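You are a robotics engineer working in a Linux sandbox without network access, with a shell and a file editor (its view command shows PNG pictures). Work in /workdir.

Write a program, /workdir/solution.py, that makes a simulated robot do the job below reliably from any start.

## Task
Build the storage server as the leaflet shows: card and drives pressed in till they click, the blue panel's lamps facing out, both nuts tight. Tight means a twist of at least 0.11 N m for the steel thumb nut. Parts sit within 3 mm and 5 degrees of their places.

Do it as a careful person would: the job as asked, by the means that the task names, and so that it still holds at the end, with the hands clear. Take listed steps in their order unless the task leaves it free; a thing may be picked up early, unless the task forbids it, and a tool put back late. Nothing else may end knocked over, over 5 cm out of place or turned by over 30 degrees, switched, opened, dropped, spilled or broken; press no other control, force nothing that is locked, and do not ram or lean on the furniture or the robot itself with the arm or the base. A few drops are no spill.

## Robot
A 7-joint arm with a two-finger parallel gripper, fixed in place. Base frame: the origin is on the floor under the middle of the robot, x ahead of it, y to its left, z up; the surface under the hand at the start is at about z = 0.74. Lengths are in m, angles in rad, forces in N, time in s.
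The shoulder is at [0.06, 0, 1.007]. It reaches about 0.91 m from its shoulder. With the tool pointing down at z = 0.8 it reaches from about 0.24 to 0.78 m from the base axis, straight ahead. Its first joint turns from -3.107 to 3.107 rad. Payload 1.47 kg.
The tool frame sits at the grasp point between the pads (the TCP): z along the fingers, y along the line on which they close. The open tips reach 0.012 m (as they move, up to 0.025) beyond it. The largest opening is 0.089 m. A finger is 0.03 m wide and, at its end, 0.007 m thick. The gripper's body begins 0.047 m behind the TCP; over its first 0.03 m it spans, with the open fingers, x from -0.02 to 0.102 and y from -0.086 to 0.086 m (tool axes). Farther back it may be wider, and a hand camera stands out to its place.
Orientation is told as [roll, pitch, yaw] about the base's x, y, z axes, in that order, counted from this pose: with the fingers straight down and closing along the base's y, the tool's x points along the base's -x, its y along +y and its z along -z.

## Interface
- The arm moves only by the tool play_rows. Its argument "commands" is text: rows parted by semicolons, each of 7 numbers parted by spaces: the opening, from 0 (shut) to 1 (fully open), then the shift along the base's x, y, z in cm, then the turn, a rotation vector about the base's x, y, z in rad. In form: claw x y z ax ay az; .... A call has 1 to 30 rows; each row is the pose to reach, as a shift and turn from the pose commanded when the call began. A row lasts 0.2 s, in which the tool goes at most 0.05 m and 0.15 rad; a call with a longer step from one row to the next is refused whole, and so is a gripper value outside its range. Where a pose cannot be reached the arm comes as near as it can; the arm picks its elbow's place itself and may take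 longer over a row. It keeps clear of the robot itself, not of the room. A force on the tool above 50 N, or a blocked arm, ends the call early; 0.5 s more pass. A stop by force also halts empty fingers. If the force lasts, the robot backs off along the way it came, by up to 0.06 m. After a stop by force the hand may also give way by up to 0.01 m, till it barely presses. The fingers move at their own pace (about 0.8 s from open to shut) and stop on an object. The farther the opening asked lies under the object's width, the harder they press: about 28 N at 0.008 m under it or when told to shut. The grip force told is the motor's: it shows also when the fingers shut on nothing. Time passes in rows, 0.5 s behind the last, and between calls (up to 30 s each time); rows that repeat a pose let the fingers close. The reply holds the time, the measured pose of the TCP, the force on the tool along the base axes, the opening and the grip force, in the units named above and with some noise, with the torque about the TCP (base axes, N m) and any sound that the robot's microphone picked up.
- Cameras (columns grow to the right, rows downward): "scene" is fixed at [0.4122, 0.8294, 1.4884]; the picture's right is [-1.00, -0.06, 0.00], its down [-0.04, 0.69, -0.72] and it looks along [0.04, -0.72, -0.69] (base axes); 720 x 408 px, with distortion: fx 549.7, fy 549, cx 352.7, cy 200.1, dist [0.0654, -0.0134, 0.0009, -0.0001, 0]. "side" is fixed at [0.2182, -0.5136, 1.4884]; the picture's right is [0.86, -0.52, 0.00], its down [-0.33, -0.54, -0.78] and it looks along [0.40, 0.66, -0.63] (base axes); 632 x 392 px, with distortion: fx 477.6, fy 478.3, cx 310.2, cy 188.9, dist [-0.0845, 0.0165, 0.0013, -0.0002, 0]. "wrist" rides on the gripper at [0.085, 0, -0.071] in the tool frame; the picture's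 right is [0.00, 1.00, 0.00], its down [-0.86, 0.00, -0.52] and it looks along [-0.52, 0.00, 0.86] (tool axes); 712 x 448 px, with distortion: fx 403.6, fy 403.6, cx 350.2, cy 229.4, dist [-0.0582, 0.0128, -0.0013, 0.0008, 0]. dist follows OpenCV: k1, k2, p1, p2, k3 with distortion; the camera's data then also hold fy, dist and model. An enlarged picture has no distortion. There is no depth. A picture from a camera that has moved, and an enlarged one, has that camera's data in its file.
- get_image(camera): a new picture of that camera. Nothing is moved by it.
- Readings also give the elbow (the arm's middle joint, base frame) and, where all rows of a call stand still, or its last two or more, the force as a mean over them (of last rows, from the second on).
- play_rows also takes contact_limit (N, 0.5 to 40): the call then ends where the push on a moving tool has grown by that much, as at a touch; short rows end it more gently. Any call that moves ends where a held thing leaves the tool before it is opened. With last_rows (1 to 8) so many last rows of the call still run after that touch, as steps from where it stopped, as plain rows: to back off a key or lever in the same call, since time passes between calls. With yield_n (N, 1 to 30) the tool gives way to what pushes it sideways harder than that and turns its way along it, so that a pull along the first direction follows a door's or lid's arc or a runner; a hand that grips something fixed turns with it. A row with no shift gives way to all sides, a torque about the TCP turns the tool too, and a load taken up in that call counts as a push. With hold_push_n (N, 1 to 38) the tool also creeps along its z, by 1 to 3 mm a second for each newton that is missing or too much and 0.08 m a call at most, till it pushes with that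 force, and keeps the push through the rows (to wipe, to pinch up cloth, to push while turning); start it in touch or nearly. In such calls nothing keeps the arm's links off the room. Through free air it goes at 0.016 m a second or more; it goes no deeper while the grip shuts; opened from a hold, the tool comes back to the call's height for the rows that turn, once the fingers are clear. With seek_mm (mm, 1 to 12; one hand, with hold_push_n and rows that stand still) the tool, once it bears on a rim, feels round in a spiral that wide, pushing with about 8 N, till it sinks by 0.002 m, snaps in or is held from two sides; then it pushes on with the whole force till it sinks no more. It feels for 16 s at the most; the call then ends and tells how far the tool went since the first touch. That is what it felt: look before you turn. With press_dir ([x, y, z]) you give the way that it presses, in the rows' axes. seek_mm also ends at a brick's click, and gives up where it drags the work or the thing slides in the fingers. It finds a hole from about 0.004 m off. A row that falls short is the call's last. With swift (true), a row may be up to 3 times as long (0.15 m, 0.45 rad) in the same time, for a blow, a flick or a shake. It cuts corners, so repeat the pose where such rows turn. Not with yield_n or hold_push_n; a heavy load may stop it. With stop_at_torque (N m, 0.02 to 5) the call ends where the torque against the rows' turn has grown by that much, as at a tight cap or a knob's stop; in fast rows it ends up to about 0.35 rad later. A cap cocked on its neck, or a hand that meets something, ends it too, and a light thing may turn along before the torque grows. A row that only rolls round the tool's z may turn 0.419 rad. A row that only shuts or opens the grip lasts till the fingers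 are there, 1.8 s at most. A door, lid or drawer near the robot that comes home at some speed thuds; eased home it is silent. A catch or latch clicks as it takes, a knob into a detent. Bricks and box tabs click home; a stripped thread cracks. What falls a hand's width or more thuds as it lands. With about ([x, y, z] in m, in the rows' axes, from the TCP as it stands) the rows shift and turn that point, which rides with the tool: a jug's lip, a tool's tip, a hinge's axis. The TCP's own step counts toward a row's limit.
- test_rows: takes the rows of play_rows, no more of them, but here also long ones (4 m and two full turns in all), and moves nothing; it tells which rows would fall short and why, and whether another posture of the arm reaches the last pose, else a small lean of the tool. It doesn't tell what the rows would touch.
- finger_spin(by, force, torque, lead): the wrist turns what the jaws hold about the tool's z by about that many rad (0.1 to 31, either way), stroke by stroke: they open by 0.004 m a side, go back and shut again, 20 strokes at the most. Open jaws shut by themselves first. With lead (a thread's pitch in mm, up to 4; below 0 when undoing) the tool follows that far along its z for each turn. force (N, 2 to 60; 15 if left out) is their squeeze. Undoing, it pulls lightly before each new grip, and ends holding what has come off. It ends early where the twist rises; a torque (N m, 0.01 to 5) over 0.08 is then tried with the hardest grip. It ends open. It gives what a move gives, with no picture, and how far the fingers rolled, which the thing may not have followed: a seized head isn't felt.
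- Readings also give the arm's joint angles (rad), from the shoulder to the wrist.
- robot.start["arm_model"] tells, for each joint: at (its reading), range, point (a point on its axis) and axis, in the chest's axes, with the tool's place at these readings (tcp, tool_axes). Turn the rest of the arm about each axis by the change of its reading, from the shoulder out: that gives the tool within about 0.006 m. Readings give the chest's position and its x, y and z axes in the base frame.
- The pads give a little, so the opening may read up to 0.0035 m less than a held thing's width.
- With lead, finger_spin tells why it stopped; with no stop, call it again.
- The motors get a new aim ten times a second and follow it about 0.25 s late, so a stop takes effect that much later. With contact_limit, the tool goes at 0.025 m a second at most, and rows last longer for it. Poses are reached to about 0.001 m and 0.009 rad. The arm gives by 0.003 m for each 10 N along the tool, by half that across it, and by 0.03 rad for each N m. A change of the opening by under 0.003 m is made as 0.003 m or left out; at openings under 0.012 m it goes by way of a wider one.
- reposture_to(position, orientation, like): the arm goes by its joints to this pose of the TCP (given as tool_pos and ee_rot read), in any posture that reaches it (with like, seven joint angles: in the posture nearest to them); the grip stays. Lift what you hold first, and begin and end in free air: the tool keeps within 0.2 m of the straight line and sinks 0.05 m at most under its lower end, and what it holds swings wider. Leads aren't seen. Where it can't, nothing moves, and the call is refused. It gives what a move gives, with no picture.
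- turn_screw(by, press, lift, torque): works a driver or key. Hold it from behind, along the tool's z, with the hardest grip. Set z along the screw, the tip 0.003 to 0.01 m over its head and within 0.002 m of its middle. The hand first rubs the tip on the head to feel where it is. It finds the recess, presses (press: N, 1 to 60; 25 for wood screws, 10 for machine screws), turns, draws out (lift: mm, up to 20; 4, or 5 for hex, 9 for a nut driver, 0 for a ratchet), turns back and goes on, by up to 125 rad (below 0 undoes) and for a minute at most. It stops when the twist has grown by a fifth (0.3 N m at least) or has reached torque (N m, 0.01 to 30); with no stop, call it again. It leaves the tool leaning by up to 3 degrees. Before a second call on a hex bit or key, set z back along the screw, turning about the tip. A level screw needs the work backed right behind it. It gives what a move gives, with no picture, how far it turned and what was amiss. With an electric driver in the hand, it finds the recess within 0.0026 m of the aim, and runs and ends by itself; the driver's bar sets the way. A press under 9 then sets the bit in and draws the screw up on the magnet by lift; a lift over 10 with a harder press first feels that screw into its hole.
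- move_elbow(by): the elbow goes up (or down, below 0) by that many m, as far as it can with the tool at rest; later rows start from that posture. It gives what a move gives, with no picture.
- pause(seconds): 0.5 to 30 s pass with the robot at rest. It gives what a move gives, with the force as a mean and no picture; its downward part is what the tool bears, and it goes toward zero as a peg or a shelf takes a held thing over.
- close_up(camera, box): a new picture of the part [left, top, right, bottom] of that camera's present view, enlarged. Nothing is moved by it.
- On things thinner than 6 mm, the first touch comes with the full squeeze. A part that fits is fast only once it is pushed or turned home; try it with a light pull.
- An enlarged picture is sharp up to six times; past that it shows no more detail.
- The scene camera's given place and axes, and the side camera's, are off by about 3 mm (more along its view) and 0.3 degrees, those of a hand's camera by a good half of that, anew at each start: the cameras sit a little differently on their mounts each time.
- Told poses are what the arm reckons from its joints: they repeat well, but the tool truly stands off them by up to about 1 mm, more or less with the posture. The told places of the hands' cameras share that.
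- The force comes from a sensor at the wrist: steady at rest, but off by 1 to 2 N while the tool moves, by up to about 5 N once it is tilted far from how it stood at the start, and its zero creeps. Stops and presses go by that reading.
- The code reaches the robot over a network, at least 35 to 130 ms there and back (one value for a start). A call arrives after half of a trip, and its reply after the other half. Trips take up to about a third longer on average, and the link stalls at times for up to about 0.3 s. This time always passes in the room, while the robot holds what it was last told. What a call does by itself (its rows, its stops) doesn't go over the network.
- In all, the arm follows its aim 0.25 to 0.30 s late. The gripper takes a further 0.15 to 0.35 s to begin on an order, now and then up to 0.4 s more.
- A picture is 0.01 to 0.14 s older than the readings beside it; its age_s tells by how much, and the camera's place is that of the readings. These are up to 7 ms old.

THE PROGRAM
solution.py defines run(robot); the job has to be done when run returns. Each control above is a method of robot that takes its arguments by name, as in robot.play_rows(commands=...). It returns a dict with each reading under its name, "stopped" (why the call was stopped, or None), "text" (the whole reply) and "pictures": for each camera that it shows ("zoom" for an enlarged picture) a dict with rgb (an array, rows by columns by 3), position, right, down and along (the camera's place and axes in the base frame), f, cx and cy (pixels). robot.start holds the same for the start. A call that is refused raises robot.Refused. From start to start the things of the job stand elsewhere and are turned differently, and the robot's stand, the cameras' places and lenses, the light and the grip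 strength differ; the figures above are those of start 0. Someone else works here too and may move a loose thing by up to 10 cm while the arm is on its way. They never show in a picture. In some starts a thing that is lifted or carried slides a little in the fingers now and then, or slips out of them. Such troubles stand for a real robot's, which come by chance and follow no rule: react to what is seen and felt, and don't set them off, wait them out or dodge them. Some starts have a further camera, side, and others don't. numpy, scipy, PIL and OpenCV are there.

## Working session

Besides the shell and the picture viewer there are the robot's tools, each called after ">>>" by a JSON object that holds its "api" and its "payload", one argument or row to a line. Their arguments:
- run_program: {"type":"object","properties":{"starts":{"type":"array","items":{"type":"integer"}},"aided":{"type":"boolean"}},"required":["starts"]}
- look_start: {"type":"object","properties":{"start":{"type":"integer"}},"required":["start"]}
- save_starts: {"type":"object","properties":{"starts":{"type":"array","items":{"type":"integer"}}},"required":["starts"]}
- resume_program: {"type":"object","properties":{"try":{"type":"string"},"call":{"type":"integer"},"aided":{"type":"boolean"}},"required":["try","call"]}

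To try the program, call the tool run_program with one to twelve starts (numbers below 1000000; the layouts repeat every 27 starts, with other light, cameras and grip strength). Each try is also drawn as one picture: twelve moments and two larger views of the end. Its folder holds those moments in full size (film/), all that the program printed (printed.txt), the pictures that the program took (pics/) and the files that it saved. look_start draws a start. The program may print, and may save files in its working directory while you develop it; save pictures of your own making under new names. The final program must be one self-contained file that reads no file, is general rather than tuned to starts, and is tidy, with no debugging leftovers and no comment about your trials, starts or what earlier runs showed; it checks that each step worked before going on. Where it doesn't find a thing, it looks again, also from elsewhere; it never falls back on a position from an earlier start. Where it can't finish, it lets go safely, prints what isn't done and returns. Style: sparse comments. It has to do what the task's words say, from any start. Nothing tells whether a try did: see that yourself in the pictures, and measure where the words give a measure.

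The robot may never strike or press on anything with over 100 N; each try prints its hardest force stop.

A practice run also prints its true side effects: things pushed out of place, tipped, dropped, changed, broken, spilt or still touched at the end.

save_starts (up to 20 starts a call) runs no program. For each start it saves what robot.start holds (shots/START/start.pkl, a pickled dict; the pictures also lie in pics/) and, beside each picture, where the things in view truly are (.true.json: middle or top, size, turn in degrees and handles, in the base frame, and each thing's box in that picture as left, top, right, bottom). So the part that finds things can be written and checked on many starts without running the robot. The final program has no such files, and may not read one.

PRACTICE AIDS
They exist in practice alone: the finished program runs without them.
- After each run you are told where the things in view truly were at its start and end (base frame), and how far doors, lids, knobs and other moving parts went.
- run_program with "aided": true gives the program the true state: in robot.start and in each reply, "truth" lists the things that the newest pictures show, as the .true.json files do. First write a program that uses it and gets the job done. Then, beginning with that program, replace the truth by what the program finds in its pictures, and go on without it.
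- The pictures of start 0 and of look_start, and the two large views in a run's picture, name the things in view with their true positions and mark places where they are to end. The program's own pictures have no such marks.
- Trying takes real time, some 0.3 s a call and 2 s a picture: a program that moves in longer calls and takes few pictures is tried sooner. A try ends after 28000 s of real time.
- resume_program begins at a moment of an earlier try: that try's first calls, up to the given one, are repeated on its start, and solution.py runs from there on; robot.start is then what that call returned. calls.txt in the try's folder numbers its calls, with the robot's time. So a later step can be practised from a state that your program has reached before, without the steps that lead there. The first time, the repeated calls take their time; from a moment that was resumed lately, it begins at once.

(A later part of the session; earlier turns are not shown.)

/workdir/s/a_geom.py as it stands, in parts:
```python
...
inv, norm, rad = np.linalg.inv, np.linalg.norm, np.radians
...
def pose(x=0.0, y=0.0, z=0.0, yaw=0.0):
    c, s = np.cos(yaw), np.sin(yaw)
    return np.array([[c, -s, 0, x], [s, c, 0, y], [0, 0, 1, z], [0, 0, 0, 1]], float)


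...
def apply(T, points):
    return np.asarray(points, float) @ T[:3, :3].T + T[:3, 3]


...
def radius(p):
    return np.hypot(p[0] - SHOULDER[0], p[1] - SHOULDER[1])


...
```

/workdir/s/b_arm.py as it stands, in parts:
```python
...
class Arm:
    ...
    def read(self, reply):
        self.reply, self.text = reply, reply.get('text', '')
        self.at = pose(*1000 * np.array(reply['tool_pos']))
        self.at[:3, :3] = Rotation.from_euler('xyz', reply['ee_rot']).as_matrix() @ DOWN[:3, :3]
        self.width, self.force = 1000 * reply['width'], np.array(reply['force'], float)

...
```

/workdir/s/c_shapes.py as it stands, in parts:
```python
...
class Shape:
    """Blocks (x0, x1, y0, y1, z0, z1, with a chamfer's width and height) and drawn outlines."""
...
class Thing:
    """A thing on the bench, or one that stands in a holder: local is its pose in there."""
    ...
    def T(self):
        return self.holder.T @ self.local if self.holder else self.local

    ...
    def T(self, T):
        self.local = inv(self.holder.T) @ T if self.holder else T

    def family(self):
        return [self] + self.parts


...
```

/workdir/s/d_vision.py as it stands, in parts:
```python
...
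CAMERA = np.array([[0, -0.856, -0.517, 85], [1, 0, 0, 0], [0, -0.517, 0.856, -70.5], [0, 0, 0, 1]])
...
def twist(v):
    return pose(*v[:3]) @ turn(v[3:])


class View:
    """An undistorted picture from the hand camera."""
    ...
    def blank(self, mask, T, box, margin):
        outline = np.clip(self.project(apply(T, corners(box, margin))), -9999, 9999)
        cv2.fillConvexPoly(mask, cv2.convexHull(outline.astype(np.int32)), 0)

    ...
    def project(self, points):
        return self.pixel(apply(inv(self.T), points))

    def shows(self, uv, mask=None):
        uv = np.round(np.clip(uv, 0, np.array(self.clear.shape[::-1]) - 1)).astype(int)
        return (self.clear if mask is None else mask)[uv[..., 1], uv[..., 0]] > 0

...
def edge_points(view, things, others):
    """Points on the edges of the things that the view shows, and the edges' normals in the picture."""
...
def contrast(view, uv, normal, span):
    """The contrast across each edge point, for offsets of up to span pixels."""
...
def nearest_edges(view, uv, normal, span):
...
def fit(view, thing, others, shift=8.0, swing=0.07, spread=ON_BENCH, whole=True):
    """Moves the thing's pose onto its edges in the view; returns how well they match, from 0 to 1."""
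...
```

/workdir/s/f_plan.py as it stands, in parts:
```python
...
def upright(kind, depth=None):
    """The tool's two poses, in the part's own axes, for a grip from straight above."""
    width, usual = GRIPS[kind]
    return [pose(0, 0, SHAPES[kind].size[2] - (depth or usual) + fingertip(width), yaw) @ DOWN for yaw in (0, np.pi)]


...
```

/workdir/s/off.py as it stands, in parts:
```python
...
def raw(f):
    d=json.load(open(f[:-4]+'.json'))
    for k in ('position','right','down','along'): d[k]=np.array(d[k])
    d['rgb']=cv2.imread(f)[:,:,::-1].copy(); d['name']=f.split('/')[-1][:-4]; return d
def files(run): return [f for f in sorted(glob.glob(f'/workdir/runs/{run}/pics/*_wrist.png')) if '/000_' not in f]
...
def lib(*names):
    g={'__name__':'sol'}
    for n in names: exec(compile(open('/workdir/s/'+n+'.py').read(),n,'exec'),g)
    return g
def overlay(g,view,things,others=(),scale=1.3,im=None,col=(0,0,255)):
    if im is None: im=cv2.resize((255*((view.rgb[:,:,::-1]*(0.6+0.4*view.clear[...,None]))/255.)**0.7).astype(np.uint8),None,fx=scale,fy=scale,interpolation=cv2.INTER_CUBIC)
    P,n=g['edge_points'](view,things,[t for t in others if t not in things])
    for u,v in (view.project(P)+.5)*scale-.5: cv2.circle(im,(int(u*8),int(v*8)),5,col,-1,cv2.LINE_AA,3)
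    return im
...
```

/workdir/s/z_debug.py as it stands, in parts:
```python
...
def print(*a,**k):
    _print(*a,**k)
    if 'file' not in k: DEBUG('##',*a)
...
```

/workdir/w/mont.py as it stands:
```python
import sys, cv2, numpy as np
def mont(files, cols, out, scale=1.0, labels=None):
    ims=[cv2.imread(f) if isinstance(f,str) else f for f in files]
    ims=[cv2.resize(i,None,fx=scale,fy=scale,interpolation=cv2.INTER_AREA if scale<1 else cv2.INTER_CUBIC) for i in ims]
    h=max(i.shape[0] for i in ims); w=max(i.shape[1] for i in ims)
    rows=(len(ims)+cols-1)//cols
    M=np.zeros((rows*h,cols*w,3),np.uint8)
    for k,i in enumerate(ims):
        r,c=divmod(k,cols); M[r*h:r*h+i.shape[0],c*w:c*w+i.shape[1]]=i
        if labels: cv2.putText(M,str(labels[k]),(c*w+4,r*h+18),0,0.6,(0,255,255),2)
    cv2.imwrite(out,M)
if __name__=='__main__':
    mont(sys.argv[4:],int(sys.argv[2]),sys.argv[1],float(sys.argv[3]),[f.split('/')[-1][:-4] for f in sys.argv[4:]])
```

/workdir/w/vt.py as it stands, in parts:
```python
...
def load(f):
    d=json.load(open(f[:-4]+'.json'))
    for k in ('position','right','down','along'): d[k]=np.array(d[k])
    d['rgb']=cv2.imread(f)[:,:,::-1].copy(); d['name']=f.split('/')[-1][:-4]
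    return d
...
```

```bash
cd /workdir/runs; echo 146; awk '/^== drive/{n++} n>=4' 027_start146/debug.txt | cut -c1-170 | head -70; echo; echo 161; awk '/^== nut/{n++} n>=1' 027_start161/debug.txt | cut -c1-170 | head -24; grep -E "^nut|park" 027_start*/debug.txt | cut -c1-100
```

```text
146
== drive 425.1
  sight drive rack 0.43 [ 0.3  0.  -0.1] [ 0. -2.  1.]
 grip drive 9.2 27.6 [ 0.2  0.2 -0.4] [ 0.  0. -1.] [ 0.7 -0.2  0.6] slack 91 [0.24 0.59]
  sight frame 0.47 [-0.1 -0.1 -0. ] [-0. -1.  1.]
  sight frame 0.44 [-0.  -0.   0.2] [ 1. -1. -0.]
  settled [0.2 0.1 0.3] [ 2. -2. -0.] [0.05 0.34] 138
  lowered drive 51.6 seat 15.8 end 12.8 [-0.1  0.1 -0.5]
## the drive sticks; trying again
  sight frame 0.45 [ 0.  -0.1  0.3] [ 3. -0. -1.]
  settled [-0.7  0.2 -0.2] [ 2. -2.  1.] [0.05 0.35] 141
  lowered drive 51.0 seat 15.8 end 12.8 [-0.4 -0.6 -0.4]
## the drive sticks; trying again
  sight frame 0.44 [0.2 0.1 0.4] [ 3. -0. -0.]
  settled [-0.1  0.1  0.4] [ 2. -2.  1.] [0.04 0.34] 140
  lowered drive 50.8 seat 15.8 end 12.8 [-0.1 -0.2  0.8]
## the drive sticks; trying again
  sight frame 0.44 [ 0.2 -0.   0.4] [2. 0. 1.]
  settled [-0.5  0.2 -0.2] [ 2.  6. -0.] [0.05 0.34] 140
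  lowered drive 50.4 seat 15.8 end 12.8 [-0.4 -0.4  0.4]
## the drive sticks; trying again
  sight frame 0.45 [-0.1 -0.2  0.4] [ 3. -1. -1.]
  settled [-0.8 -0.1  0.3] [3. 5. 1.] [0.05 0.35] 139
  lowered drive 50.0 seat 15.8 end 12.8 [ 0.  -0.4  0.6]
## the drive sticks; trying again
  sight frame 0.45 [0.2 0.1 0.2] [ 2. -0.  1.]
  settled [-0.4  0.8  0.1] [ 2. -0.  2.] [0.04 0.34] 141
  lowered drive 50.1 seat 15.8 end 12.8 [-0.4 -0.3 -0.1]
## the drive sticks; trying again
  sight frame 0.44 [ 0.3 -0.3  0.2] [ 2. -1. -0.]
  settled [-1.   0.4 -0.3] [3. 6. 2.] [0.04 0.34] 138
  lowered drive 49.5 seat 15.8 end 12.8 [ 0.1 -0.1  0.4]
## the drive sticks; trying again
  sight frame 0.44 [-0.   0.2  0.3] [ 1. -0.  1.]
  settled [-0.3  1.  -0.1] [ 2. -0.  2.] [0.04 0.34] 142
  lowered drive 49.4 seat 15.8 end 12.8 [ 0.3 -0.3  1.4]
   stop 49.4 nudge (-1.3, -1.2) F [ 0.2 -0.3  2.3] at [-22.  31.] cam side 1.0
## the drive sticks; trying again
  sight frame 0.45 [-0.1  0.1  0.3] [ 2. -1. -1.]
  settled [-0.2  0.4  0.5] [ 2. -0.  3.] [0.04 0.34] 140
  lowered drive 48.8 seat 15.8 end 12.8 [ 0.6 -0.2 -0.2]
## the drive sticks; trying again
  sight frame 0.43 [ 0.1 -0.2  0.5] [ 2. -0.  0.]
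  settled [-0.2  0.3 -0.1] [0. 0. 3.] [0.04 0.34] 142
  lowered drive 49.2 seat 15.8 end 12.8 [-0.1  0.   0.7]
## the drive sticks; trying again
  sight frame 0.46 [0.2 0.  0.3] [ 2. -1. -1.]
  settled [-0.2  0.4 -0.4] [ 2. -0.  3.] [0.04 0.34] 138
  lowered drive 48.2 seat 15.8 end 12.8 [-0.5 -0.2  1. ]
  proud 32.3
   press [-1.1 -0.2  5.1] [ 0.  0. -4.] [ 0.5  0.6 -0.2] False
   press [-1.3 -0.1  9.2] [-0.1 -0.  -8. ] [ 1.   0.5 -0.4] False
   press [-2.9 -0.4 15.5] [ -0.3  -0.  -12. ] [ 1.3  0.6 -0.5] False
   press [-4.7 -0.5 19.8] [ -0.6  -0.1 -16. ] [ 1.8  0.9 -0.6] False
   press [-6.3 -0.3 25.3] [ -1.2  -0.1 -20. ] [ 2.1  1.  -0.9] False
   press [-6.1 -0.7 30.4] [ -2.   -0.2 -24. ] [ 2.3  1.3 -0.9] False
   press [-6.8 -0.2 35.7] [ -2.7  -0.3 -28. ] [ 2.5  1.5 -1. ] False
   press [-5.9 -0.6 38.1] [ -3.5  -0.3 -29.6] [ 2.6  1.6 -1. ] False
  proud 32.3 False
## stopped: the drive is not fully home - not done: comb, front panel, vented panel, side panel, side panel, lid, nut, nut
## END 7 540.3

161
== nut 797.6
  sight nut 0.0 [-5.2  3.3  0. ] [0. 0. 0.]
## looking for the nut
nuts [(0.64, array([ 144., -484.]))]
found again nut [ -5. -58.   0.]
## move stopped [ 144. -484.  820.] [ 144. -484.  809.]
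  sight nut 0.0 [0. 0. 0.] [ 0.  0. -0.]
## looking for the nut
nuts [(0.72, array([ 145., -485.]))]
found again nut [ 0. -1. -0.]
## move stopped [ 144. -485.  820.] [ 145. -485.  809.]
  sight nut 0.0 [0. 0. 0.] [0. 0. 0.]
## looking for the nut
nuts [(0.72, array([ 144., -485.]))]
found again nut [-0.  0. -0.]
## move stopped [ 144. -484.  820.] [ 144. -485.  809.]
  sight nut 0.0 [0. 0. 0.] [ 0.  0. -0.]
## looking for the nut
nuts [(0.72, array([ 144., -484.]))]
found again nut [ 0.  0. -0.]
## move stopped [ 144. -484.  820.] [ 144. -484.  809.]
  sight nut 0.0 [0. 0. 0.] [ 0.  0. -0.]
## looking for the nut
nuts [(0.72, array([ 144., -485.]))]
027_start137/debug.txt:nuts [(0.6, array([749., 257.])), (0.59, array([460., 139.]))]
027_start137/debug.txt:nuts [(0.59, array([460., 139.]))]
027_start137/debug.txt:nut [749. 257.] now 23 later 228
027_start137/debug.txt:park nut [445. 242.]
027_start137/debug.txt:nut [460. 139.] now 4 later 6
027_start142/debug.txt:nuts [(0.75, array([454.,  75.])), (0.63, array([544.,  27.]))]
027_start142/debug.txt:nuts [(0.63, array([544.,  27.]))]
027_start142/debug.txt:nut [453.  73.] now 0 later 0
027_start142/debug.txt:nut [540.  26.] now 19 later 21
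027_start142/debug.txt:park comb [439. 253.]
027_start142/debug.txt:park lid [ 519. -177.]
027_start142/debug.txt:park nut [489.  -7.]
027_start145/debug.txt:nuts [(0.7, array([ 101., -643.])), (0.69, array([  11., -569.])), (0.31, arr
027_start145/debug.txt:nuts [(0.69, array([  11., -569.])), (0.31, array([-297., -613.]))]
027_start145/debug.txt:nut [ 101. -643.] now 258 later 17
027_start145/debug.txt:nut [  11. -569.] now 17 later 0
027_start145/debug.txt:park nut [  57. -521.]
027_start145/debug.txt:park nut [  27. -541.]
027_start146/debug.txt:nuts [(0.63, array([500., 145.])), (0.61, array([759., 143.]))]
027_start146/debug.txt:nuts [(0.61, array([759., 143.]))]
027_start146/debug.txt:nut [500. 145.] now 0 later 19
027_start146/debug.txt:nut [759. 143.] now 21 later 267
027_start146/debug.txt:park nut [463. 138.]
027_start149/debug.txt:nuts [(0.73, array([557.,  61.])), (0.51, array([914., -55.]))]
027_start149/debug.txt:nuts [(0.51, array([914., -55.]))]
027_start149/debug.txt:nut [559.  59.] now 21 later 21
027_start149/debug.txt:nut [914. -55.] now 92 later 18
027_start150/debug.txt:nuts [(0.75, array([708.,  55.])), (0.64, array([446.,  45.]))]
027_start150/debug.txt:nuts [(0.64, array([446.,  45.]))]
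027_start150/debug.txt:nut [708.  55.] now 78 later 15
027_start150/debug.txt:nut [446.  45.] now 0 later 0
027_start150/debug.txt:park nut [577.   4.]
027_start156/debug.txt:nuts [(0.71, array([576.,  46.])), (0.67, array([529., 110.])), (0.31, array(
027_start156/debug.txt:nuts [(0.67, array([529., 110.])), (0.31, array([ 714., -403.]))]
027_start156/debug.txt:park nut [531.  25.]
027_start156/debug.txt:nut [530. 107.] now 26 later 22
027_start156/debug.txt:nut [531.  25.] now 24 later 17
027_start156/debug.txt:park lid [ 521. -125.]
027_start161/debug.txt:nuts [(0.64, array([ 273., -469.])), (0.64, array([ 127., -555.]))]
027_start161/debug.txt:nuts [(0.64, array([ 127., -555.]))]
027_start161/debug.txt:nut [ 271. -468.] now 0 later 20
027_start161/debug.txt:nut [ 126. -553.] now 21 later 19
027_start161/debug.txt:park nut [ 149. -426.]
027_start161/debug.txt:nuts [(0.64, array([ 144., -484.]))]
027_start161/debug.txt:nuts [(0.72, array([ 145., -485.]))]
027_start161/debug.txt:nuts [(0.72, array([ 144., -485.]))]
027_start161/debug.txt:nuts [(0.72, array([ 144., -484.]))]
027_start161/debug.txt:nuts [(0.72, array([ 144., -485.]))]
027_start161/debug.txt:nuts [(0.73, array([ 144., -484.]))]
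027_start161/debug.txt:nuts [(0.73, array([ 145., -485.]))]
027_start161/debug.txt:nuts [(0.72, array([ 144., -485.]))]
```

```bash
cd /workdir/runs; awk '/^== lid/{n++} /^== nut/{n=0} n>=1' 027_start145/debug.txt | grep -v "sticks\|lowered" | cut -c1-150 | head -40; grep -h "left the tool" -B2 027_start1{49,56}/debug.txt | cut -c1-220; grep -h "stop " 027_start*/debug.txt | awk '{print int($2/5)*5}' | sort -n | uniq -c
```

```text
== lid 700.3
  sight lid 0.56 [1.  3.9 0. ] [ 0.  0. -2.]
 grip lid 13.7 28.5 [ 0.2 -0.2 -0. ] [ 2.  3. -4.] [-0.2 -0.5 -1. ] slack 301 [-0.25  0.2 ]
  settled [ 0.1 -0.1  0. ] [-4.  1.  1.] [-0.09  0.38] 115
  settled [ 0.1 -0.3  0. ] [-4.  1.  1.] [-0.1   0.38] 117
  settled [ 0.3 -0.5  0.1] [-4.  1.  1.] [-0.11  0.38] 115
  settled [ 0.1 -0.2 -0.6] [-4.  1.  1.] [-0.11  0.38] 118
  settled [ 0.5 -0.8  0.1] [-4.  1.  1.] [-0.12  0.38] 116
  settled [ 0.4 -0.3  0. ] [-4.  1.  1.] [-0.12  0.37] 117
  settled [-0.3 -0.4  0.4] [-4.  1.  1.] [-0.13  0.37] 115
  settled [-0.2 -1.1 -0.2] [-4.  1.  1.] [-0.13  0.37] 118
  settled [-0.4 -0.8 -0.1] [-4.  1.  1.] [-0.14  0.36] 116
  settled [-0.1 -0.  -0.6] [-4.  1.  1.] [-0.14  0.37] 118
  settled [ 0.4 -0.2 -0.4] [-4.  1.  1.] [-0.15  0.36] 115
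  settled [-0.4  0.1  0.1] [-4.  1.  1.] [-0.16  0.36] 119
   stop 123.6 nudge (-2.6, 0) F [-2.  -0.8  5.6] at [-4.  0.] cam side 1.0
  proud 0.3
  sight comb 0.54 [ 3.8 -0.2 -0. ] [ 0.  0. -4.]
 grip comb 22.0 28.2 [0.1 0.1 0.5] [-0.  2.  4.] [ 0.3  0.3 -1. ] slack 320 [ 0.1  -1.05]
   !! 500.7 ['heard: thud', 'stopped in row 9: the held thing left the tool; the commanded pose is now the measured one'] [396. 236. 942.] w 0.0
--
  sight lid 0.57 [ 0.5  0.1 -0. ] [ 0.  0. -6.]
 grip lid 13.6 21.8 [ 0.1  0.  -0.2] [ 0.  0. -0.] [-0.4  0.4 -0.2] slack 242 [-0.22  1.11]
   !! 802.3 ['stopped in row 4: the held thing left the tool; the commanded pose is now the measured one'] [ 521. -125.  893.] w 0.0
      9 10
      3 15
      1 45
      4 120
```

```bash
cd /workdir/s; cat > t7.py <<'E'
import off,cv2,numpy as np,sys,re,pickle,glob
g=off.lib('a_geom','c_shapes','d_vision','e_search','f_plan'); globals().update(g)
np.set_printoptions(precision=2,suppress=True,linewidth=200)
def unpack(p,holder=None):
    t=Thing(p[0],p[1],holder)
    for q in p[2]: unpack(q,t)
    return t
def state(run,n): 
    S=pickle.load(open('/workdir/runs/%s/state%02d.pkl'%(run,n),'rb')); return S,{p[0]:unpack(p) for p in S['roots']}
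def pics_of(run,n):
    calls=[l.split() for l in open(f'/workdir/runs/{run}/calls.txt') if 'get_image' in l]
    F=off.files(run); t0=state(run,n)[0]['clock']; t1=state(run,n+1)[0]['clock'] if glob.glob('/workdir/runs/%s/state%02d.pkl'%(run,n+1)) else 1e9
    return [f for f,c in zip(F,calls) if t0<float(c[1])<t1]
E
cat > t8.py <<'E'
exec(open('t7.py').read())
run='027_start146'; ims=[]
for n,k in ((5,2),(6,2),(6,3),(6,5),(6,8),(6,12)):
    S,R=state(run,n); F=pics_of(run,n); v=View(off.raw(F[k]),9.4); v.T=v.told@twist(S['mount']); fr=R['frame']
    tool=v.told@inv(CAMERA); d=Thing('drive',tool@inv(upright('drive')[0]))
    v.blank(v.clear,d.T,d.shape.boxes[0]+[(0,0,-8),(0,0,0)],1.5)
    fit(v,fr,fr.family(),8,0.06,(20,20,.7,.003,.003,.2))
    v.clear[:]=1
    s=4; im=off.overlay(g,v,[fr],fr.family()+[d],s); im=off.overlay(g,v,[d],[],s,im,(0,255,0))
    ims.append(im[40*s:290*s,320*s:385*s])
cv2.imwrite('/workdir/w/m.png',np.hstack(ims))
E
python3 t8.py
```

```text
(no output)
```

View /workdir/w/m.png

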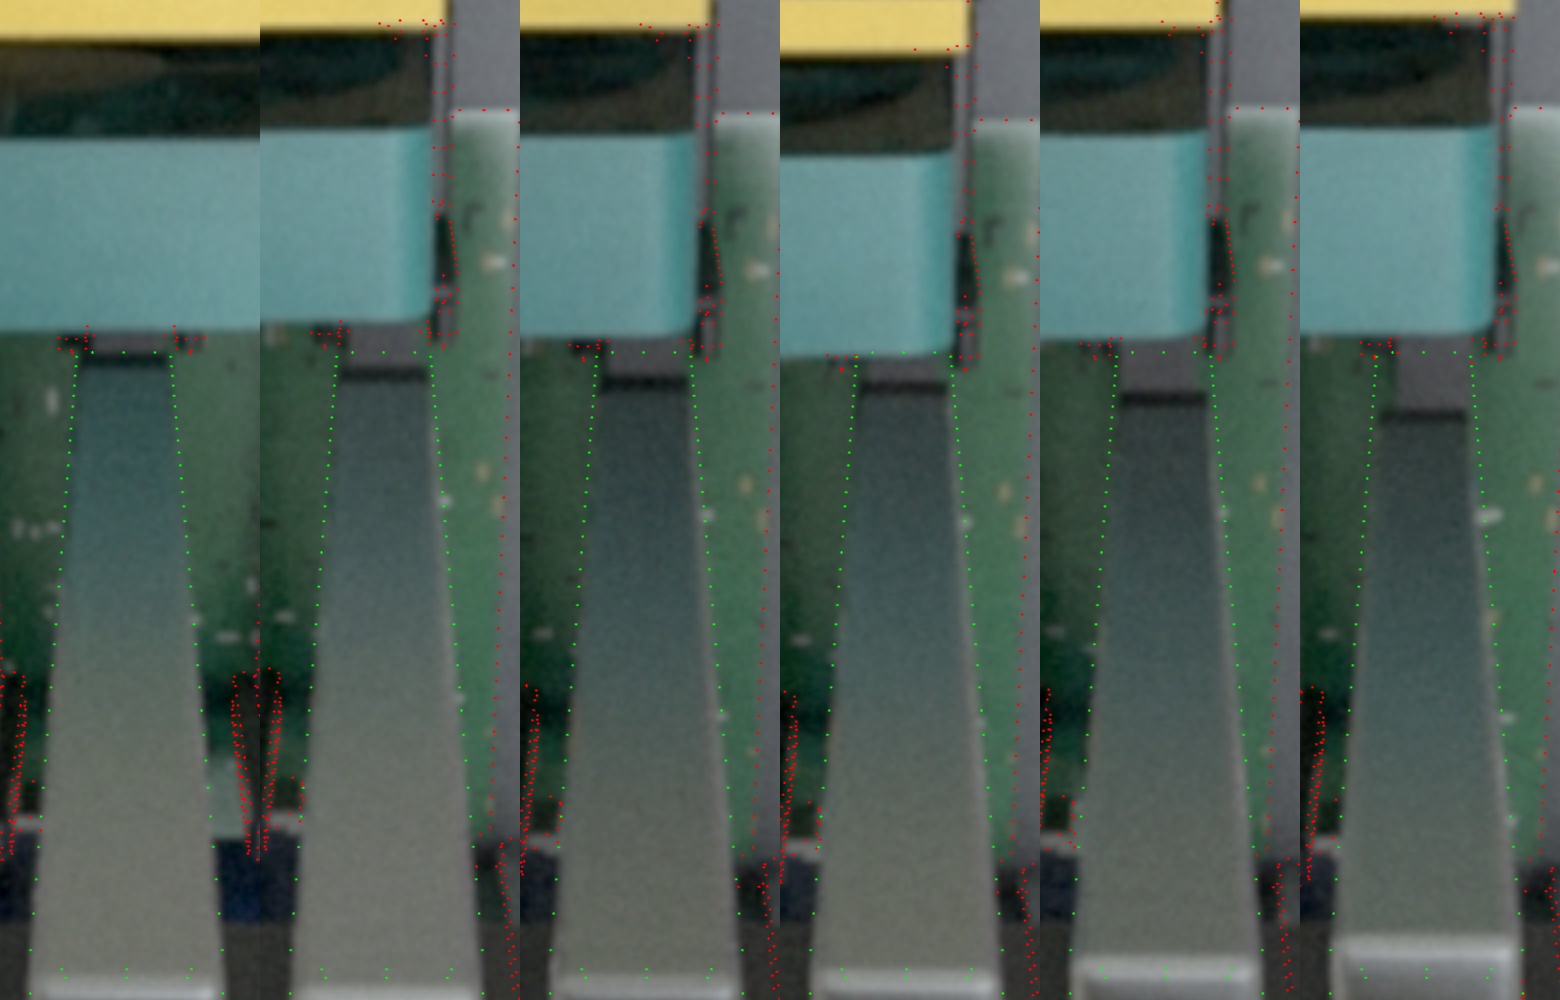

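```bash
cd /workdir/s; cat > t8.py <<'E'
exec(open('t7.py').read())
def edge(v,P,d,span=7):
    uv=v.project(P); q=v.project(P+d)-uv; k=norm(q[0])
    if not v.shows(uv).all(): return np.nan
    o,c=contrast(v,uv,q/k,span); c=c.mean(0); i=c[1:-1].argmax()+1
    return (o[i]+0.25*(c[i-1]-c[i+1])/min(c[i-1]-2*c[i]+c[i+1],-1e-6))/k
ims=[]
for run in ['027_start%d'%s for s in (146,137,149,145,142,161,150,156)]:
  o=run
  for n in (3,4,5,6):
    S,R=state(run,n); F=pics_of(run,n); v=View(off.raw(F[0]),23.5); v.T=v.told@twist(S['mount']); r=R['drive rack']
    m=fit(v,r,r.family(),8,0.06,(20,20,.7,.003,.003,.2))
    d=min([t for t in r.parts if t.kind=='drive'],key=lambda t:radius(t.T[:3,3]))
    side=np.sign(apply(inv(d.T),v.T[:3,3])[0])
    e=[edge(v,apply(d.T,[(s*side*35,y,100) for y in (-1.5,0,1.5)]),side*d.T[:3,0]) for s in (-1,1)]
    if n==6 and len(ims)<4: ims.append(off.overlay(g,v,r.family(),[],1.1))
    w=View(off.raw(F[2]),9.4); w.T=w.told@twist(S['mount']); w.clear[:]=1; tool=w.told@inv(CAMERA); T=tool@inv(upright('drive')[1]); T=T@pose(yaw=np.pi*(T[:3,0]@tool[:3,0]<0))
    h=[edge(w,apply(T,[(35,y,z) for y in (-1.5,0,1.5)]),T[:3,0],10) for z in (0,100)]
    o+=' | %+d %5.2f %5.2f h %5.2f %5.2f'%(side,*e,*h)
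  print(o)
cv2.imwrite('/workdir/w/m.png',np.vstack([np.hstack(ims[:2]),np.hstack(ims[2:])]))
E
python3 t8.py
```

```text
027_start146 | +1  0.41  0.02 h -0.80 -1.76 | +1  1.02  0.03 h -0.19 -1.59 | +1  0.72  0.06 h -0.06 -1.71 | +1  0.66 -0.33 h  3.20 -2.34
027_start137 | +1  0.92  0.18 h  1.23 -0.08 | +1  1.14  0.14 h  0.75 -0.62 | +1  0.57 -0.21 h -0.18 -1.67 | +1  0.41 -0.28 h  2.97 -1.45
027_start149 | +1  1.06  0.59 h  1.47  2.53 | +1  1.34  0.83 h  1.47 665482.21 | +1  0.49  0.28 h  0.23 -0.84 | +1  0.28  0.03 h  4.00 -1.20
027_start145 | +1  0.92 -0.01 h -2.04 -1.56 | +1  1.32  0.60 h  1.16 -0.06 | +1  0.80  0.55 h  0.42 -1.20 | +1  0.27 -0.48 h  3.06 -1.35
027_start142 | +1  1.01  0.27 h -0.41 -1.92 | +1  0.91  0.17 h  0.84 -0.42 | +1  0.57 -0.21 h  0.44 -0.48 | +1  0.34 -0.49 h -0.16 -1.30
027_start161 | +1  1.06  0.07 h  2.15 -1.52 | +1  1.42  0.38 h  2.55 -0.64 | +1  0.98 -0.03 h  2.99 -0.93 | +1  0.32 -0.53 h  3.04 -1.95
027_start150 | +1  0.96  0.68 h  0.86 -0.68 | +1  1.35  0.10 h  0.77 -0.29 | +1  0.86  0.02 h  0.07 -0.75 | +1  0.33 -0.49 h  2.92 -1.24
027_start156 | +1  0.39 -0.08 h -0.10 -1.20 | +1  1.03  0.48 h  0.73  1.15 | +1  0.81  0.04 h -0.09 -1.18 | +1  0.16 -0.24 h -2.92 -1.93
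```

View /workdir/w/m.png

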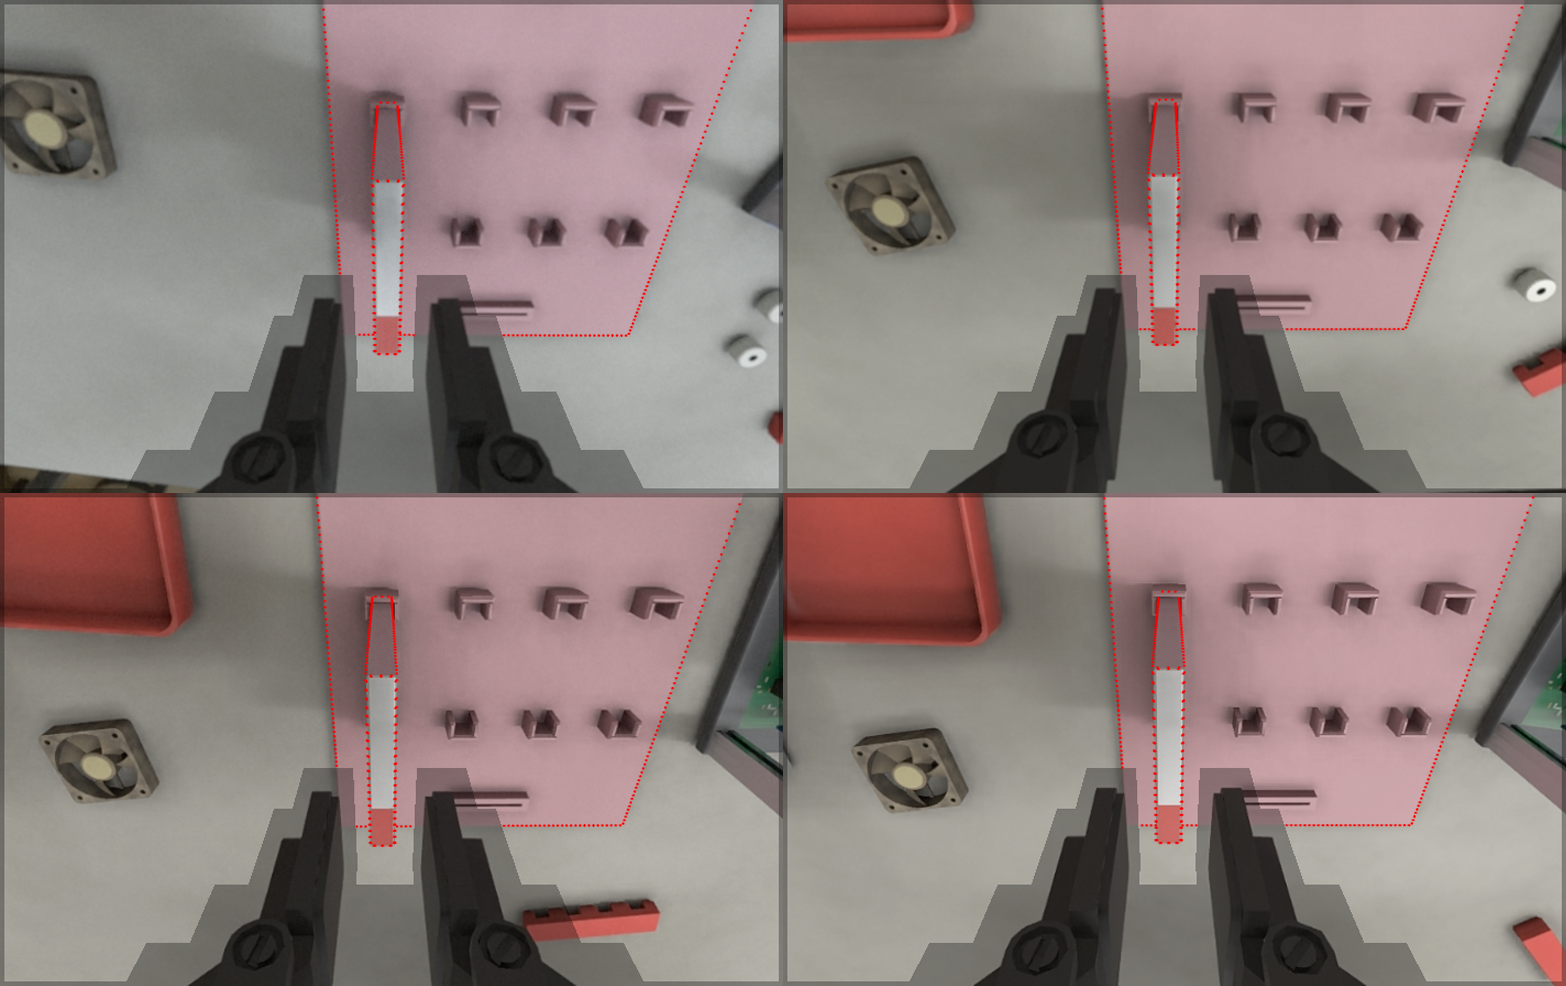

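```bash
cd /workdir/s; cat > t8.py <<'E'
exec(open('t7.py').read())
ims=[]
for run in ('027_start145','027_start137'):
    S,R=state(run,12); F=pics_of(run,12); v=View(off.raw(F[0]),27.6); v.T=v.told@twist(S['mount']); r=R['lid']
    print(fit(v,r,[],8,0.06),r.T[:3,3]); ims.append(off.overlay(g,v,[r],[],1.1))
run='027_start161'; S,R=state(run,13); F=pics_of(run,13)
for f in F[1:3]:
    v=View(off.raw(f),32); v.T=v.told@twist(S['mount']); ims.append(off.overlay(g,v,[Thing('nut',pose(144,-484,740))]+R['frame'].family(),[],1.1))
cv2.imwrite('/workdir/w/m.png',np.vstack([np.hstack(ims[:2]),np.hstack(ims[2:])]))
E
python3 t8.py
```

```text
0.5577344632756285 [  -6.76 -414.43  738.84]
0.5523791372878557 [547.8  -18.23 738.93]
```

View /workdir/w/m.png

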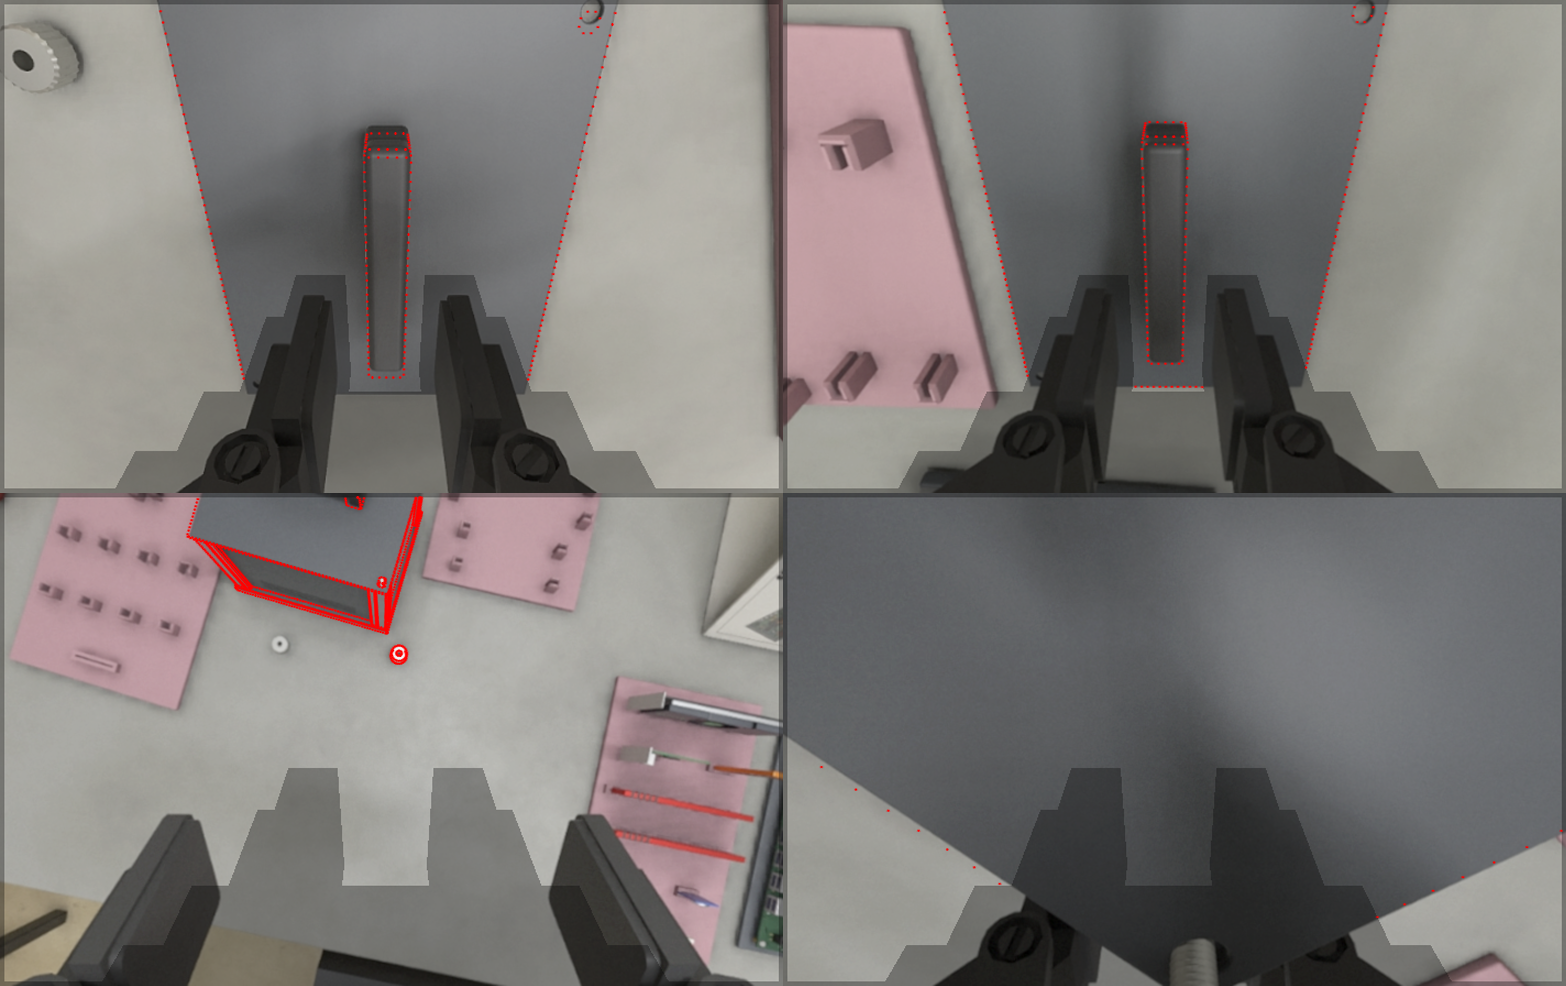

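```bash
cd /workdir/runs; grep -h "lowered" 027_start*/debug.txt | awk '{k=$2; h=($3=="panel")?$4:$3; a[k]=a[k]" "h} END{for(k in a) print k,a[k]}' | cut -c1-260; grep -h "proud" 027_start*/debug.txt | awk '{printf "%s ",$2}' | cut -c1-900; echo; grep -h "sight" 027_start*/debug.txt | awk '{k=$2; m=($3=="rack")?$4:$3; a[k]=a[k]" "m} END{for(k in a){n=split(a[k],v," "); lo=9; for(i=1;i<=n;i++) if(v[i]>0&&v[i]<lo) lo=v[i]; print k,n,lo}}'; grep -h "sought" 027_start*/debug.txt | sort | uniq -c
```

```text
side  37.9 38.3 38.5 39.2 38.0 37.8 38.0 37.9 37.1 38.2 37.4 38.0
vented  22.5 23.4 22.9 22.9 23.0 22.3
front  12.1 12.1 12.1 12.0 28.5 11.9
screen  21.8 21.9 22.1 21.5 22.0 22.2 21.9 21.5
fan  12.0 12.0 12.1 12.0 14.5 12.0 11.9 11.9
nut  131.6 131.1 131.8 131.8 131.9 131.7 130.9 131.5
lid  124.1 123.8 134.7 134.9 135.0 134.8 134.9 134.7 134.8 134.9 134.8 134.7 134.7 123.6 124.0 123.8
comb  114.1 114.3 114.2 113.9 113.9 113.9
drive  17.2 16.9 17.0 17.1 17.4 17.1 17.1 17.0 17.4 16.8 17.2 17.5 17.3 17.1 17.2 51.6 51.0 50.8 50.4 50.0 50.1 49.5 49.4 48.8 49.2 48.2 20.7 20.9 17.0 17.0 17.3 17.1 16.9 17.2 17.3 20.1 17.0 17.1 17.0 17.1 17.3 17.4
card  19.7 20.0 19.8 19.9 19.8 19.9 20.2 19.6
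0.5 0.6 1.2 0.9 2.0 0.7 2.0 1.0 2.1 0.8 2.0 0.8 1.2 1.2 0.6 0.4 0.4 0.5 0.8 0.4 0.4 0.2 0.1 0.7 1.6 0.6 1.5 0.6 1.6 0.4 1.6 0.2 0.8 -0.0 -0.0 0.3 -0.0 0.3 0.3 0.1 0.1 0.2 0.9 1.3 0.3 1.6 0.4 1.5 0.4 1.4 0.3 0.5 0.2 -0.0 0.3 -0.0 0.3 0.3 0.2 0.4 0.3 0.9 1.7 0.4 1.9 0.4 1.6 0.6 32.3 32.3 0.5 0.3 1.2 0.9 2.3 1.0 2.0 0.9 2.2 1.1 1.9 0.7 0.3 0.3 1.2 0.5 1.8 0.5 1.8 0.6 1.6 0.6 1.7 0.6 0.8 0.3 0.3 0.3 0.3 0.4 0.3 0.3 0.2 0.0 0.3 1.4 0.4 1.6 0.3 1.4 0.6 1.4 0.1 0.3 0.1 0.1 0.1 0.0 0.1 0.1 0.9 1.8 0.6 1.6 0.5 1.6 0.5 1.7 0.3 0.8 0.1 0.2 -0.0 0.2 0.1 

nut 39 0.39
lid 15 0.51
comb 10 0.54
drive 70 0.33
panel 31 0.3
frame 172 0.3
```

```bash
cd /workdir/s; cat > t8.py <<'E'
exec(open('t7.py').read())
# pictures of the empty racks with a guessed model of their guides
run='027_start137'; ims=[]
def guides(half,gap,top,lip=5,wall=3):
    for s in (-1,1):
        yield s*half,s*(half+wall),-gap-wall,gap+wall,7.5,top
        for t in (-1,1): yield s*(half-lip),s*half,t*gap,t*(gap+wall),7.5,top
S0,R0=state(run,0)
for n,k in ((6,'drive rack'),(11,'panel rack')):
    S,R=state(run,n); F=pics_of(run,n); v=View(off.raw(F[0]),23.5); v.T=v.told@twist(S['mount']); r=R[k]
    fit(v,r,r.family(),8,0.06,(20,20,.7,.003,.003,.2))
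    ts=[]
    for p in R0[k].parts:
        t=Thing('drive',r.T@p.local@pose(z=-8)); h=p.shape.size
        t.shape=Shape(list(guides(h[0]+.6,h[1]+.5,24 if k=='drive rack' else 30)),step=2.0); ts.append(t)
    im=off.overlay(g,v,ts,r.parts,2.2); ims.append(im[100:760])
cv2.imwrite('/workdir/w/m.png',np.vstack(ims))
E
python3 t8.py
```

```text
(no output)
```

View /workdir/w/m.png

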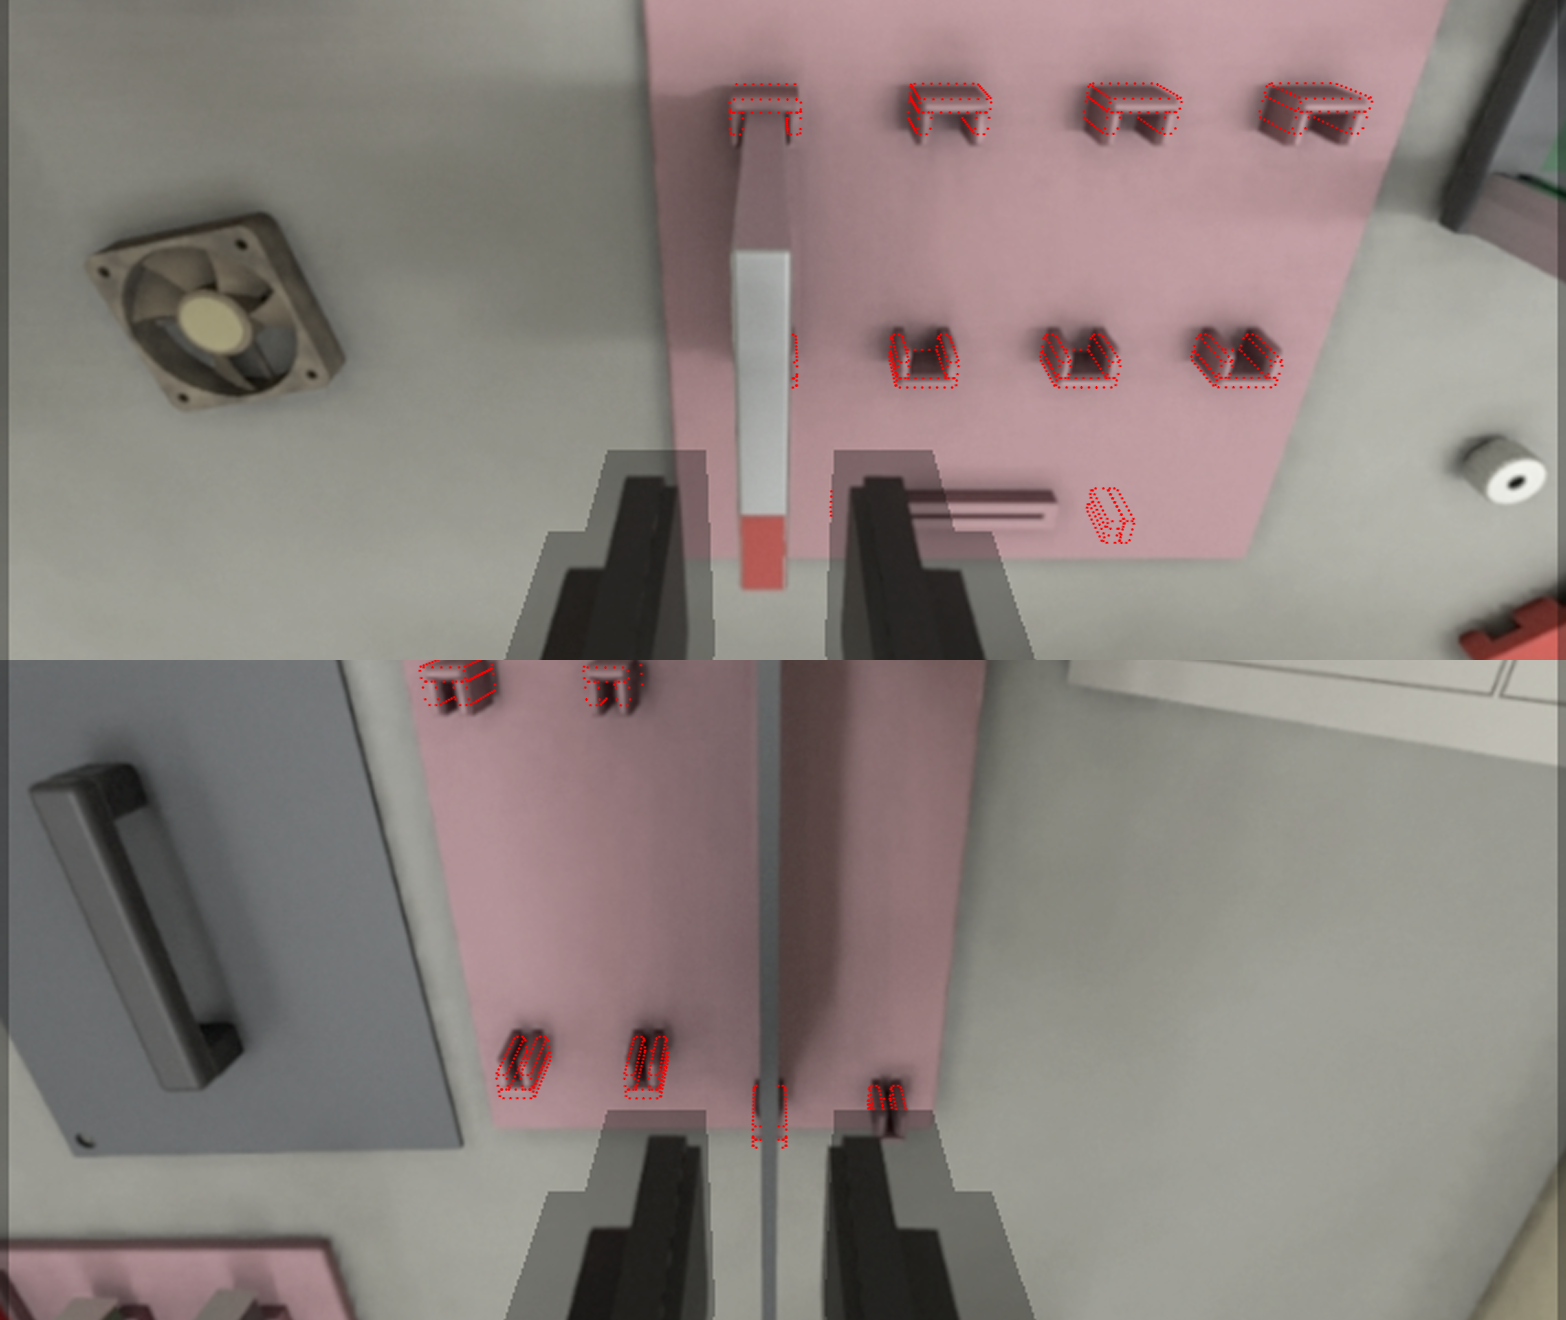

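```bash
cd /workdir/s; cat > t8.py <<'E'
exec(open('t7.py').read())
def guides(half,gap,top,lip,wall):
    for s in (-1,1):
        yield s*half,s*(half+wall),-gap-wall,gap+wall,7.5,top
        for t in (-1,1): yield s*(half-lip),s*half,t*gap,t*(gap+wall),7.5,top
def block(half,gap,top,lip,wall): return [(-half,half,-gap,gap,7.5,top)]
data=[]
for run in ('027_start137','027_start150','027_start145'):
    S0,R0=state(run,0)
    for n,k in ((1,'drive rack'),(2,'drive rack'),(3,'drive rack'),(5,'drive rack'),(6,'drive rack'),(9,'panel rack'),(10,'panel rack'),(11,'panel rack')):
        S,R=state(run,n); S2,R2=state(run,n+1); F=pics_of(run,n); r=R[k]; r.T=R2[k].T
        best=None
        for f in F[:-1]:
            v=View(off.raw(f),23.5); v.T=v.told@twist(S['mount']); T=r.T
            m=fit(v,r,r.family(),3,0.02,(20,20,.7,.003,.003,.2))
            if m>.33: best=(v,r.T)
            r.T=T
        if best: r.T=best[1]; data.append((best[0],r,[p for p in R0[k].parts]))
def score(kinds,fn,p):
    s=[]
    for v,r,stock in data:
        ts=[]
        for q in stock:
            if q.kind in kinds:
                t=Thing('drive',r.T@q.local@pose(z=-8)); h=q.shape.size; t.shape=Shape(list(fn(h[0]+p[0],h[1]+p[1],*p[2:])),step=2.0); ts.append(t)
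        if not ts: continue
        P,N=edge_points(v,ts,r.parts)
        if len(P)<5: continue
        o,w=nearest_edges(v,v.project(P),N,2); s+=list(w*np.exp(-.5*(o/.7)**2))
    return np.mean(s) if s else 0
for kinds,fn,p in ((['drive'],guides,[.6,.5,24,7,3]),(['fan'],guides,[.6,.5,22,7,3]),(['screen'],guides,[.6,.5,24,7,3]),(['front panel','vented panel','side panel'],guides,[.6,.5,27,7,3]),(['card'],block,[-18,3.5,16,0,0])):
    p=np.array(p,float)
    for it in range(2):
        for i,d in ((2,np.arange(-6,6.1,1)/(1+2*it)),(3,(-1,-.5,0,.5,1)),(0,np.array((-.6,-.3,0,.3,.6))*(1+3*(fn is block))),(1,(-.6,-.3,0,.3,.6))):
            c=[p+np.eye(5)[i]*x for x in d]; p=max(c,key=lambda q:score(kinds,fn,q))
    print(kinds[0],p,round(score(kinds,fn,p),3))
E
python3 t8.py; python3 -c "
import cv2; print(cv2.__version__, hasattr(cv2,'createLineSegmentDetector')); cv2.createLineSegmentDetector()"
```

```text
drive [ 0.3   0.2  22.33  8.    3.  ] 0.368
fan [ 0.3   0.2  22.67  7.5   3.  ] 0.391
screen [ 0.6   0.2  23.33  8.    3.  ] 0.391
front panel [ 0.6   0.2  26.33  8.    3.  ] 0.43
card [-18.     2.9   14.33  -2.     0.  ] 0.535
4.12.0 True
```

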